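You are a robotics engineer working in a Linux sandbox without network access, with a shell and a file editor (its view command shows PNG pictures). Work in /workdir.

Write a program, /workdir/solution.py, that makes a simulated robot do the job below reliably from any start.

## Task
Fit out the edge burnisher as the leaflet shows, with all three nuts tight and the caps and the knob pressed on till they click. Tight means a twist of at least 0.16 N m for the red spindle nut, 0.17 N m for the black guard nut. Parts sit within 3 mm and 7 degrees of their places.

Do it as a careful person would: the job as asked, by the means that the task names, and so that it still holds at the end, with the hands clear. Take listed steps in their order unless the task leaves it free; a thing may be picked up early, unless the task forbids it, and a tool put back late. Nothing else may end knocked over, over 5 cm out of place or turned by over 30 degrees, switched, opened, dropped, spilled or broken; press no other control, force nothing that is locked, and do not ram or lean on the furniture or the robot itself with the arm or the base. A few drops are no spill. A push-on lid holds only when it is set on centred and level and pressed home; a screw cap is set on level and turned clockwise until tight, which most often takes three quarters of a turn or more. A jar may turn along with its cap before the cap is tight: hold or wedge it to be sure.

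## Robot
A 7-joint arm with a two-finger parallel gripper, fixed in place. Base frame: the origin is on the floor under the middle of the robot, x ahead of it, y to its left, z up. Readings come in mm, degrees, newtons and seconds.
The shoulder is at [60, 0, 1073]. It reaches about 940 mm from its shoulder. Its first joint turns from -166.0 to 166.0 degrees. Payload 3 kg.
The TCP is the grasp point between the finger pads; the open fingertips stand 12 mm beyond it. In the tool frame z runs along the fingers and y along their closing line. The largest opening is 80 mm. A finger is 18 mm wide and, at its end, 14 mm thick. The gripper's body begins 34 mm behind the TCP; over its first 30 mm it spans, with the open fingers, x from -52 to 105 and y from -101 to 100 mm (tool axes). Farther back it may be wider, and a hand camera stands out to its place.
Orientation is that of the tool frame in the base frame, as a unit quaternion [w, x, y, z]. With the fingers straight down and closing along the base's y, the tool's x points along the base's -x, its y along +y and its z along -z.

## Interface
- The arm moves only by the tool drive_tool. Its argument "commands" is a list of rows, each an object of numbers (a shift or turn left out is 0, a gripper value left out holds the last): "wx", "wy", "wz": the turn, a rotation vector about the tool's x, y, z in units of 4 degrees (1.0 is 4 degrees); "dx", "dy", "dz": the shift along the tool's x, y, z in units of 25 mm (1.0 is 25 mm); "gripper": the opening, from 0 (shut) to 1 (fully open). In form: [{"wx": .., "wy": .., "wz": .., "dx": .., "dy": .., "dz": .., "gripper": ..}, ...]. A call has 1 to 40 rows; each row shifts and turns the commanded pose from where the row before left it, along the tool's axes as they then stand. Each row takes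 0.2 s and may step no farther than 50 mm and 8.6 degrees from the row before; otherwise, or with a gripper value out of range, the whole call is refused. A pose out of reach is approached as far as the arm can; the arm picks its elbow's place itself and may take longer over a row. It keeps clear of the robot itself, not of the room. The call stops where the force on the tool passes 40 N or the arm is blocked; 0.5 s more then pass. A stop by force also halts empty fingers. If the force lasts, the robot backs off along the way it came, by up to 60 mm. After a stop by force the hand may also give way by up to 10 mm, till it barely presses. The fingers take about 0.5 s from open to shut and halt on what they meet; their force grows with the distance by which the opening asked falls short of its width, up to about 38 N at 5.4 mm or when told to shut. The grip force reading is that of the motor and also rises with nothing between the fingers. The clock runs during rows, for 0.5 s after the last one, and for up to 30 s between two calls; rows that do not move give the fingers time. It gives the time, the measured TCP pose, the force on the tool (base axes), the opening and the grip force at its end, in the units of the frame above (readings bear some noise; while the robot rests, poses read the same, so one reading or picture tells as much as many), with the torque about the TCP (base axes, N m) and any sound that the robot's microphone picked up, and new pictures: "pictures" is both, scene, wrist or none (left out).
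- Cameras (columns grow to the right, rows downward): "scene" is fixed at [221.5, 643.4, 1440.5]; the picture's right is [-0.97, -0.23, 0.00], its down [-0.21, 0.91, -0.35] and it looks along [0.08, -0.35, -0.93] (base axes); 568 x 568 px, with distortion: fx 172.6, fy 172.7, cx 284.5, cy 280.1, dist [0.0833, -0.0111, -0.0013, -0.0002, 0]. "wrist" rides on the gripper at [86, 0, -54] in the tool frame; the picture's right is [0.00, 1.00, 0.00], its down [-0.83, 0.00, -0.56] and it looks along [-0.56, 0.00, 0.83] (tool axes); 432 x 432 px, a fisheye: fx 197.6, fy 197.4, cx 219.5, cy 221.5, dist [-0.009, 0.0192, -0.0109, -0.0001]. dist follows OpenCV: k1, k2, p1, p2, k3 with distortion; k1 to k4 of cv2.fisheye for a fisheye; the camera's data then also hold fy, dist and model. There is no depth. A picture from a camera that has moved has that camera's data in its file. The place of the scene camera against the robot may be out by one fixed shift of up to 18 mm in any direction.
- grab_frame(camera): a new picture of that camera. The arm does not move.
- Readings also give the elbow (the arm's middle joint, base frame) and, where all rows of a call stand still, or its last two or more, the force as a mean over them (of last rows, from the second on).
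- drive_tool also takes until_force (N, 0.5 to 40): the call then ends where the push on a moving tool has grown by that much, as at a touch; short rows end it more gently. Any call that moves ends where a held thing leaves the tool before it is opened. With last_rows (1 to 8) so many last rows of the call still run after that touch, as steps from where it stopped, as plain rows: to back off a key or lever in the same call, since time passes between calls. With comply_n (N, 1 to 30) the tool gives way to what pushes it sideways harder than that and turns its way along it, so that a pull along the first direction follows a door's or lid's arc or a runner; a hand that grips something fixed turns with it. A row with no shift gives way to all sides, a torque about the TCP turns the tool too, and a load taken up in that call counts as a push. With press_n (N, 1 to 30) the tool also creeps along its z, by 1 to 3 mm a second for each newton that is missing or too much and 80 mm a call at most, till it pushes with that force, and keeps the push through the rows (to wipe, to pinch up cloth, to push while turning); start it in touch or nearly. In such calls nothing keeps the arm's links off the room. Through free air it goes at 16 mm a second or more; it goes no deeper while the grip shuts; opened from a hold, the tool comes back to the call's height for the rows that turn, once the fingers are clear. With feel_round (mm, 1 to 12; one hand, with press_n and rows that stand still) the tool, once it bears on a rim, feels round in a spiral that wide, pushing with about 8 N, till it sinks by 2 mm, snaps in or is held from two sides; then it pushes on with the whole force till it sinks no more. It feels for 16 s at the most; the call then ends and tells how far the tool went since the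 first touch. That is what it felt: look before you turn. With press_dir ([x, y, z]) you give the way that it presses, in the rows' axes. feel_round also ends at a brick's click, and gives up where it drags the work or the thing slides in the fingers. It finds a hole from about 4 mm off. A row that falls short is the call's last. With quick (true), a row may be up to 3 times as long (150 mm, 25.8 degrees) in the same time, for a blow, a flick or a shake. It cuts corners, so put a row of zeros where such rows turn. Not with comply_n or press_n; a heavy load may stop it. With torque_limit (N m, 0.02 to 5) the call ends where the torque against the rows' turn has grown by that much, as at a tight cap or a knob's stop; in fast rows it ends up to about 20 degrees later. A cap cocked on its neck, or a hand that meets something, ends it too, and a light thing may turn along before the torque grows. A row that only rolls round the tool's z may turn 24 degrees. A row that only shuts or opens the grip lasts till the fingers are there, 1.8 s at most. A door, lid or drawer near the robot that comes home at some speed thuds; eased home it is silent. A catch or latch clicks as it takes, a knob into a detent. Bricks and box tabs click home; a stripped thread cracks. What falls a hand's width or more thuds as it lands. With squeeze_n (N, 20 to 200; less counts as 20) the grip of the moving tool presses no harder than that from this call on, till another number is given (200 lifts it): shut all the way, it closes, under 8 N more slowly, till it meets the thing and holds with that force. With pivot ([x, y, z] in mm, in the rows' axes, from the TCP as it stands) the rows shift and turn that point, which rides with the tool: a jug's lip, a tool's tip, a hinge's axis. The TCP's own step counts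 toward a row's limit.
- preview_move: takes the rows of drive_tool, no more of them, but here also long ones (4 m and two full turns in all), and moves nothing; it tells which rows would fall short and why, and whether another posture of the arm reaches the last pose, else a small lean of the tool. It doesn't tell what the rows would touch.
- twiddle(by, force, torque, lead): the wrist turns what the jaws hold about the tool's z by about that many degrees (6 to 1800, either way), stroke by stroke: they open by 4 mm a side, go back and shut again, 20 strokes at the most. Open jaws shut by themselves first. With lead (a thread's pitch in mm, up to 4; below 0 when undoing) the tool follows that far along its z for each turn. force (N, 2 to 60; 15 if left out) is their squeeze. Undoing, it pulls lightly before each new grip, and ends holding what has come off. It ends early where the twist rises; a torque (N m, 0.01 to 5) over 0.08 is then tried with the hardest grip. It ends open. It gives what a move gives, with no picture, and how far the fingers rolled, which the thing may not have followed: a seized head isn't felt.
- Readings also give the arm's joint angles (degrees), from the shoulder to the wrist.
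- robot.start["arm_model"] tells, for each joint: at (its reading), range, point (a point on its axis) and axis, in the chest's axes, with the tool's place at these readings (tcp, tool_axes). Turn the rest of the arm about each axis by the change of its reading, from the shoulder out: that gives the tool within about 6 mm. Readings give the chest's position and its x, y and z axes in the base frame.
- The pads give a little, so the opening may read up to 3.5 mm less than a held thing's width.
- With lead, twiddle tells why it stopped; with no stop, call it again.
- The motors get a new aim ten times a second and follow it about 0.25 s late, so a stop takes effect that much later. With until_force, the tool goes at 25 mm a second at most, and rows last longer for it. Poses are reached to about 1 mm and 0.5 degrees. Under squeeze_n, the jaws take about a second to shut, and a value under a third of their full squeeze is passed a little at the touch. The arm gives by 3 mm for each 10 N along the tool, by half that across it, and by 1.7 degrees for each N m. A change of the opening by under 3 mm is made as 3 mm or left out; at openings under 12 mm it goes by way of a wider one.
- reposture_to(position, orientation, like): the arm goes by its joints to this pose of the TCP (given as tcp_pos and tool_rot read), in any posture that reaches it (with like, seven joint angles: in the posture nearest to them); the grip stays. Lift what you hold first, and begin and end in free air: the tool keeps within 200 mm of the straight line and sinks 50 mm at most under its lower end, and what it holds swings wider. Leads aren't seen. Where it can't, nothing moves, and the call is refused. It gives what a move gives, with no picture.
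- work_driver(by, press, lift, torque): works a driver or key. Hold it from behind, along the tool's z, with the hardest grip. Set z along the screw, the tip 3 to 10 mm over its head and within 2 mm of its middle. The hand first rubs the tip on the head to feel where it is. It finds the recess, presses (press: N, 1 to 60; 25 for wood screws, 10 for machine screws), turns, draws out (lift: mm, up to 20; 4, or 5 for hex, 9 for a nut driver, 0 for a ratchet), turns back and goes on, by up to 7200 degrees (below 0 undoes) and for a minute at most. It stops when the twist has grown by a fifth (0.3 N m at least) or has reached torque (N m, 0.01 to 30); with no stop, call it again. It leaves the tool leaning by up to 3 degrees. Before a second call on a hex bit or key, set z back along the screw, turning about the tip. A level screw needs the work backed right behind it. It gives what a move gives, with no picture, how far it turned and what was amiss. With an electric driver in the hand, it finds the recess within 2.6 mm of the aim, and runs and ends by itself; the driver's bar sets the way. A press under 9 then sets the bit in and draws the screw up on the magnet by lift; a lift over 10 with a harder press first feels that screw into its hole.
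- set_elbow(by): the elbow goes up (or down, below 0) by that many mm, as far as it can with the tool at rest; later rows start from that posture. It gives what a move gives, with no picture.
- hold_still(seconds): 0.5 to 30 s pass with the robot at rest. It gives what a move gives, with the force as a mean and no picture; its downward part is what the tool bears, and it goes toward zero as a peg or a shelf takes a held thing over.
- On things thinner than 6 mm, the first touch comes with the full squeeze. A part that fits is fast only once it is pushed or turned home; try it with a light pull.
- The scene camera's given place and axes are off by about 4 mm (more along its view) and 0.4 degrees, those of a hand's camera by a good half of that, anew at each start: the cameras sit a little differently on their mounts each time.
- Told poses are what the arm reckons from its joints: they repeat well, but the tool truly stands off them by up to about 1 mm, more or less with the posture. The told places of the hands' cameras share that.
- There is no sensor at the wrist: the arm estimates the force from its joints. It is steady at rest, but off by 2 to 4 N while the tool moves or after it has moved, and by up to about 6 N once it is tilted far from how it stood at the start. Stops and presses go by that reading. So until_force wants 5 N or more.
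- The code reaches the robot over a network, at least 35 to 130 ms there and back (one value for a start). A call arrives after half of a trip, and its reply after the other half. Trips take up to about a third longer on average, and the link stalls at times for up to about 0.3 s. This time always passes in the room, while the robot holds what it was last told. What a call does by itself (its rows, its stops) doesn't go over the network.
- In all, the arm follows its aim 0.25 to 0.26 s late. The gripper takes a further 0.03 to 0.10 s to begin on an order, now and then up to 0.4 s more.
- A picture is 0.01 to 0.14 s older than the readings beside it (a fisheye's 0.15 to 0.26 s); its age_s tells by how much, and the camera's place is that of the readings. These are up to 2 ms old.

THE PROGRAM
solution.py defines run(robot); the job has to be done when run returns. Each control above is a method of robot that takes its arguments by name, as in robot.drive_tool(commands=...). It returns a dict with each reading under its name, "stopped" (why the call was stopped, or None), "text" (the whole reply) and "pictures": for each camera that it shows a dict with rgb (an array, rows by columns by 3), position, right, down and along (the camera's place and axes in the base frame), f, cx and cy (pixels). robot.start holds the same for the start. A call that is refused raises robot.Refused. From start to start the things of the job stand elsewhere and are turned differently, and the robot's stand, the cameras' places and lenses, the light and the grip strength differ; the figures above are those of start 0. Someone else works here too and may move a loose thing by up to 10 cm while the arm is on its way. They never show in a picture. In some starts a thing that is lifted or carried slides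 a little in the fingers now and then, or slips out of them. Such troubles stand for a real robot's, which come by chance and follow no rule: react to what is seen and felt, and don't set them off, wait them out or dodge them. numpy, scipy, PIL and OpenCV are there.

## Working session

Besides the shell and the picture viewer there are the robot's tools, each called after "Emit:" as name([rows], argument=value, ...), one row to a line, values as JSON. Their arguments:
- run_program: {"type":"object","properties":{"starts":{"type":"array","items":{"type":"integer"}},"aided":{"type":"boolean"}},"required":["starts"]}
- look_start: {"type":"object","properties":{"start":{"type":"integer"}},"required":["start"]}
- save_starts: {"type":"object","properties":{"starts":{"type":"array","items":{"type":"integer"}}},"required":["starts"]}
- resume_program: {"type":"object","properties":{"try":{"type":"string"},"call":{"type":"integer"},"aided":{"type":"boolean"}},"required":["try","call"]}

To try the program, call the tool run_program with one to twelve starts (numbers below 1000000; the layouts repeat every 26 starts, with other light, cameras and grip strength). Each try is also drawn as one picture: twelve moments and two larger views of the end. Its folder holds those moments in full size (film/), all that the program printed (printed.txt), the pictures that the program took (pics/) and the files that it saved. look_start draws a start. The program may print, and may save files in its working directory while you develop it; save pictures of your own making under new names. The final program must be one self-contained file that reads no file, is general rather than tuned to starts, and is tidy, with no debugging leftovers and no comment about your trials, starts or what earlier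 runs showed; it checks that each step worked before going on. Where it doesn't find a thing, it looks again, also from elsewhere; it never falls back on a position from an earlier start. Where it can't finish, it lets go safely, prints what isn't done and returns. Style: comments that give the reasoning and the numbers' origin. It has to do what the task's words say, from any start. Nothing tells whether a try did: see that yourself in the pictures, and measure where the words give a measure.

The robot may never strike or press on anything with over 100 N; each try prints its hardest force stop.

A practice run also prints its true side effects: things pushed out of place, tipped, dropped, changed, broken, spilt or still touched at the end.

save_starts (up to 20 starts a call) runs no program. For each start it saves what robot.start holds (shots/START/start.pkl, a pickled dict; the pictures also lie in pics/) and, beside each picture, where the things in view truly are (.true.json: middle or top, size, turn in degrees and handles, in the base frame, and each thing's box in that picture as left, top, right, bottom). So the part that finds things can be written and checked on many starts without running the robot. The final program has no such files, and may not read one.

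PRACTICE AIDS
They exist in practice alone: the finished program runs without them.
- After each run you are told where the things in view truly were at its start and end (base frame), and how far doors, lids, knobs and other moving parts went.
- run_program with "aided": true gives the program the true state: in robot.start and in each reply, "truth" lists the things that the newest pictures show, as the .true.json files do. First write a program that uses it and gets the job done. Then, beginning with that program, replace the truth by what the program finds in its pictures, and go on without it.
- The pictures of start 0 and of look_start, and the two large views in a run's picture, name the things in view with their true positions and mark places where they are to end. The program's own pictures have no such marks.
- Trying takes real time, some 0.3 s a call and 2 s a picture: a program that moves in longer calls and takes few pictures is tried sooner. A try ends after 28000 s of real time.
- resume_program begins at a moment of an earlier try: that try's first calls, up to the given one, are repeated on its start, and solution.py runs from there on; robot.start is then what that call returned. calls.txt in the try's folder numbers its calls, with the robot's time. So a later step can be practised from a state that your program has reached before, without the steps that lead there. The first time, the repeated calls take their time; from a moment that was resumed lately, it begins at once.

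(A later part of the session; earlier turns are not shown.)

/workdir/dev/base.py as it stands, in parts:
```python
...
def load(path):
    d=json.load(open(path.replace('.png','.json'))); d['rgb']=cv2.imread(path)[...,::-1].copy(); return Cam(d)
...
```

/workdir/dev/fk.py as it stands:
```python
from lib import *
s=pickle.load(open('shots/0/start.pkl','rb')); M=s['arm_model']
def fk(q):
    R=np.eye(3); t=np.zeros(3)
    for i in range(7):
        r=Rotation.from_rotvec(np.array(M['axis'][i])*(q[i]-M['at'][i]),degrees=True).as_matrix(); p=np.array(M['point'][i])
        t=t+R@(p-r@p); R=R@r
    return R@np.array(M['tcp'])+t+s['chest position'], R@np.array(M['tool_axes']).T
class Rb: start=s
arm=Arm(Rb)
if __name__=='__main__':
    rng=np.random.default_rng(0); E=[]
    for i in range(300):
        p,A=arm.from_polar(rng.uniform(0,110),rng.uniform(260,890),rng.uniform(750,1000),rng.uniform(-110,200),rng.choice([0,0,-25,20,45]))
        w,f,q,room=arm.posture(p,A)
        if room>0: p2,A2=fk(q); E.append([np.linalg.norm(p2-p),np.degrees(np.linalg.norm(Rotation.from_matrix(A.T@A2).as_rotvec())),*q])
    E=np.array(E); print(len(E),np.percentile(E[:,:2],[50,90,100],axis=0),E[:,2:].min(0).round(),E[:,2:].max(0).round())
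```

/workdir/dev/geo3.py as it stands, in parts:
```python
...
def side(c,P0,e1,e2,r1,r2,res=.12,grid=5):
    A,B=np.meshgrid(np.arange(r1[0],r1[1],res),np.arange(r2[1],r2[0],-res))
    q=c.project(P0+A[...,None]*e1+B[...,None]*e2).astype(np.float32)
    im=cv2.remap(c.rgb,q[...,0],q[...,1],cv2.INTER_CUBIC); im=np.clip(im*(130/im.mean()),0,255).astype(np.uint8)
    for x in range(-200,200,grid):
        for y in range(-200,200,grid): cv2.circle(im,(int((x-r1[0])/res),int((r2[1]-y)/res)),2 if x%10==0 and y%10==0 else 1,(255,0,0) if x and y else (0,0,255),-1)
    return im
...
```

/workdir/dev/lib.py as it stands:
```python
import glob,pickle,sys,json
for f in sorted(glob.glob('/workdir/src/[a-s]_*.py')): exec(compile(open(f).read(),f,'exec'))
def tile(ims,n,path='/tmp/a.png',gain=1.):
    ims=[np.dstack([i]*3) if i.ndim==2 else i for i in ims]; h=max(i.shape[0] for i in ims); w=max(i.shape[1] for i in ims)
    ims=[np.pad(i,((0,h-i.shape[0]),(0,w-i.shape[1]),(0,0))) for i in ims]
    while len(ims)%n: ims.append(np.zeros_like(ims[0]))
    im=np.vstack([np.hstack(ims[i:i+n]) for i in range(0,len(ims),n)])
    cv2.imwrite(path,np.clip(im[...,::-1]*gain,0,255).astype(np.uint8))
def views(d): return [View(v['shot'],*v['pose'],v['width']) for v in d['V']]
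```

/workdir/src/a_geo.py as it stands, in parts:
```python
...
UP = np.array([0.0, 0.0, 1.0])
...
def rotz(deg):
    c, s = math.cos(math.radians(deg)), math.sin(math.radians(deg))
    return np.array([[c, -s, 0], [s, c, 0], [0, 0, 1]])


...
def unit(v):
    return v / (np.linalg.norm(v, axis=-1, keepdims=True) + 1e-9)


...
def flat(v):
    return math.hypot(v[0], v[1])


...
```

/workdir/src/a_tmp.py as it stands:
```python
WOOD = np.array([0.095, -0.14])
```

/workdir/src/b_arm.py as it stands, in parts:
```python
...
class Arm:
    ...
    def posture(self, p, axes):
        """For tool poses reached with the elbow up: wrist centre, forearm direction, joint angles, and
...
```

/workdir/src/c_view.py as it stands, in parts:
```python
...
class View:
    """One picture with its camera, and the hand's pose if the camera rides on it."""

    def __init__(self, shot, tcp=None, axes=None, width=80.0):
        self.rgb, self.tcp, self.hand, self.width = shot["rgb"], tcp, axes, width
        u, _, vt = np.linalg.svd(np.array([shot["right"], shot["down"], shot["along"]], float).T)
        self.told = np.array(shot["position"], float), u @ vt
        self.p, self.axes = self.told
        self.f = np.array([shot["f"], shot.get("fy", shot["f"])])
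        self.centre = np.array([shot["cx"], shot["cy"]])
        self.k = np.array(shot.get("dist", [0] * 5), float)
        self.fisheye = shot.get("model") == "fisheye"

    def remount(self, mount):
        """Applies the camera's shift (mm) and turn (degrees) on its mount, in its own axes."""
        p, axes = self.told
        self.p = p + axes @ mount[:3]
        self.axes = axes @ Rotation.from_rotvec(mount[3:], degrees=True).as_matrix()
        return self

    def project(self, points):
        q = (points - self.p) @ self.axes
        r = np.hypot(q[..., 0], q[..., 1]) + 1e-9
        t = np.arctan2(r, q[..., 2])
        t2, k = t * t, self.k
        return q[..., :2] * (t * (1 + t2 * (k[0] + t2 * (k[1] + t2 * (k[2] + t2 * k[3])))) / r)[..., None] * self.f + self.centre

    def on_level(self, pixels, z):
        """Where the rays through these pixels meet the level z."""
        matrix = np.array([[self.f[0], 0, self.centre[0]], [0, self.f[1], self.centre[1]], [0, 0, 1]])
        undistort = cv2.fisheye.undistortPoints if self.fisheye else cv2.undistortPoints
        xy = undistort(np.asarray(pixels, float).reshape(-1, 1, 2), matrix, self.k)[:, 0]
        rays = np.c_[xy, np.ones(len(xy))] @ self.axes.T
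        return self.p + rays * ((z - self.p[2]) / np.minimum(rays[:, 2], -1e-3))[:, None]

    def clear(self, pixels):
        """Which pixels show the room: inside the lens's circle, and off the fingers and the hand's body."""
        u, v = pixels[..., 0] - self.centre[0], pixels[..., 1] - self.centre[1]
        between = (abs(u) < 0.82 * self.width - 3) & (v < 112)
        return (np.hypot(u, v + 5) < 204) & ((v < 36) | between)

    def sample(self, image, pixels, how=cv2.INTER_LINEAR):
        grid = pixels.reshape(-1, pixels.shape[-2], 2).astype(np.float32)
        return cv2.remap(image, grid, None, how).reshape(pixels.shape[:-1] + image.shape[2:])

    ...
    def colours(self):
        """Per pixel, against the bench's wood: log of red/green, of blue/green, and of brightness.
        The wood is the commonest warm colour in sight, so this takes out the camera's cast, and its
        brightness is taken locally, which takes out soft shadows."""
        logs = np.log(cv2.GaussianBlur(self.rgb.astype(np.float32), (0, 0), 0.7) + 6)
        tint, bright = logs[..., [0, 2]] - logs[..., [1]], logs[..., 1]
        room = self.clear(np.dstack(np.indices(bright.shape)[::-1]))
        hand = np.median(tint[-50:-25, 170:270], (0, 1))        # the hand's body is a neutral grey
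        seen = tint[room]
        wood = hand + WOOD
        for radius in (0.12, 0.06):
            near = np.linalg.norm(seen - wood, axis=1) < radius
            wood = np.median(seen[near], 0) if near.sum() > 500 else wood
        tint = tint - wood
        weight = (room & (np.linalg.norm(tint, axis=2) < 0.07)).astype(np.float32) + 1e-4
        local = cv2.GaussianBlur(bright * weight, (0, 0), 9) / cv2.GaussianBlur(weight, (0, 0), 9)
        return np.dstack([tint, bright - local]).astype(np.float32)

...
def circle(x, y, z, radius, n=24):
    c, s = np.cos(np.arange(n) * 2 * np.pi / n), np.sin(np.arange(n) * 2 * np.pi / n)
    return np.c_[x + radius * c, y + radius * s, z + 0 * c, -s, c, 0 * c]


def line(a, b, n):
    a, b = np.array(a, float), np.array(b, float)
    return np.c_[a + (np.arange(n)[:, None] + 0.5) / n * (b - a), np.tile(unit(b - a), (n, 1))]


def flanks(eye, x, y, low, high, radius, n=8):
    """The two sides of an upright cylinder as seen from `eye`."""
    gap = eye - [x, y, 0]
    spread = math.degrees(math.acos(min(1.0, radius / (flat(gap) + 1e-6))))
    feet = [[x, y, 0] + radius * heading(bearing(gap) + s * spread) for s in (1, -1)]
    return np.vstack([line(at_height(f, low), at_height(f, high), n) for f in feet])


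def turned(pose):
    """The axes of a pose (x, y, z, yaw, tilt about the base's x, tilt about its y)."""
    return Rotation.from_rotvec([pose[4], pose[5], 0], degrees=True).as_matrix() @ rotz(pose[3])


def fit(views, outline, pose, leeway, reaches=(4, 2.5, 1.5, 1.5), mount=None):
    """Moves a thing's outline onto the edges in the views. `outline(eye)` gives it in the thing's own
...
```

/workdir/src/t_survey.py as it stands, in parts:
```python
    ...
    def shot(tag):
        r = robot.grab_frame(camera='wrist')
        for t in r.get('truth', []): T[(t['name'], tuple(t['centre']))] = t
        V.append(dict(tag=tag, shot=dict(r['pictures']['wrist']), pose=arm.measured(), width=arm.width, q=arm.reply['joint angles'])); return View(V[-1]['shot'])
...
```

View /tmp/a.png

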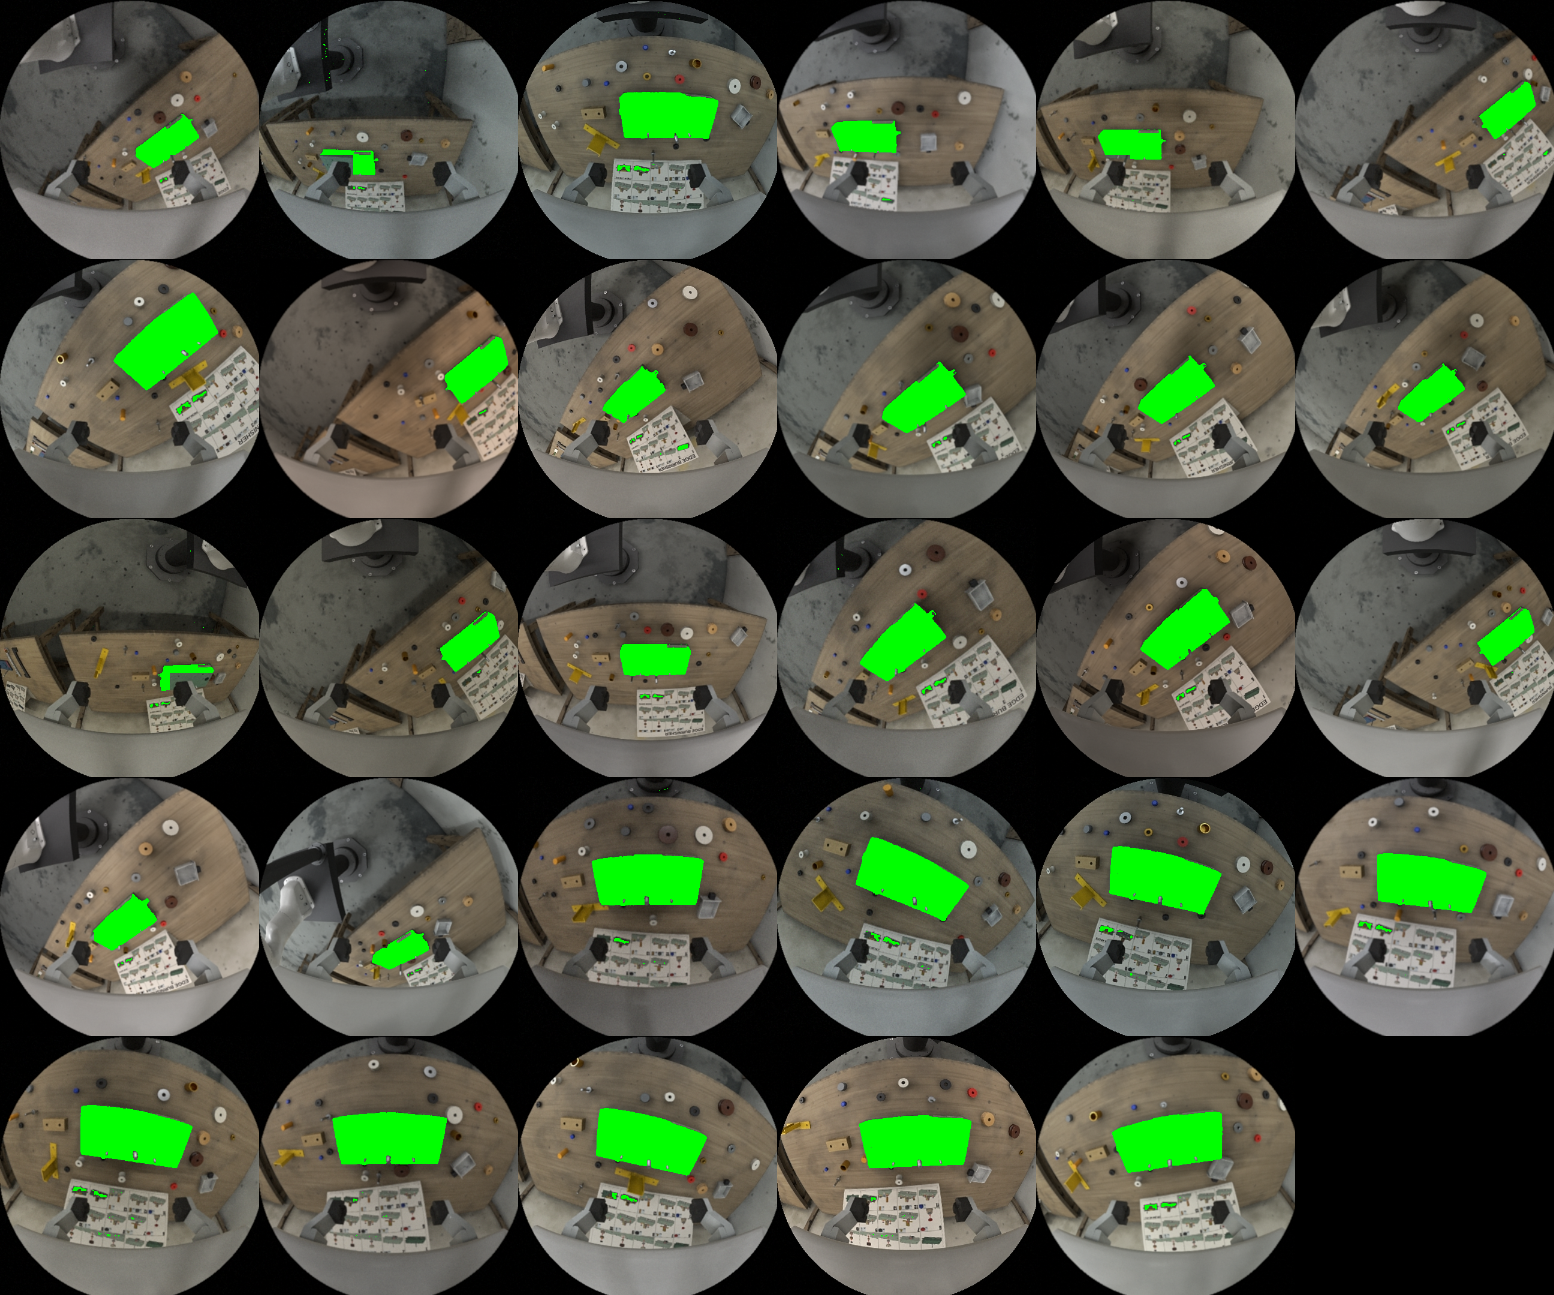

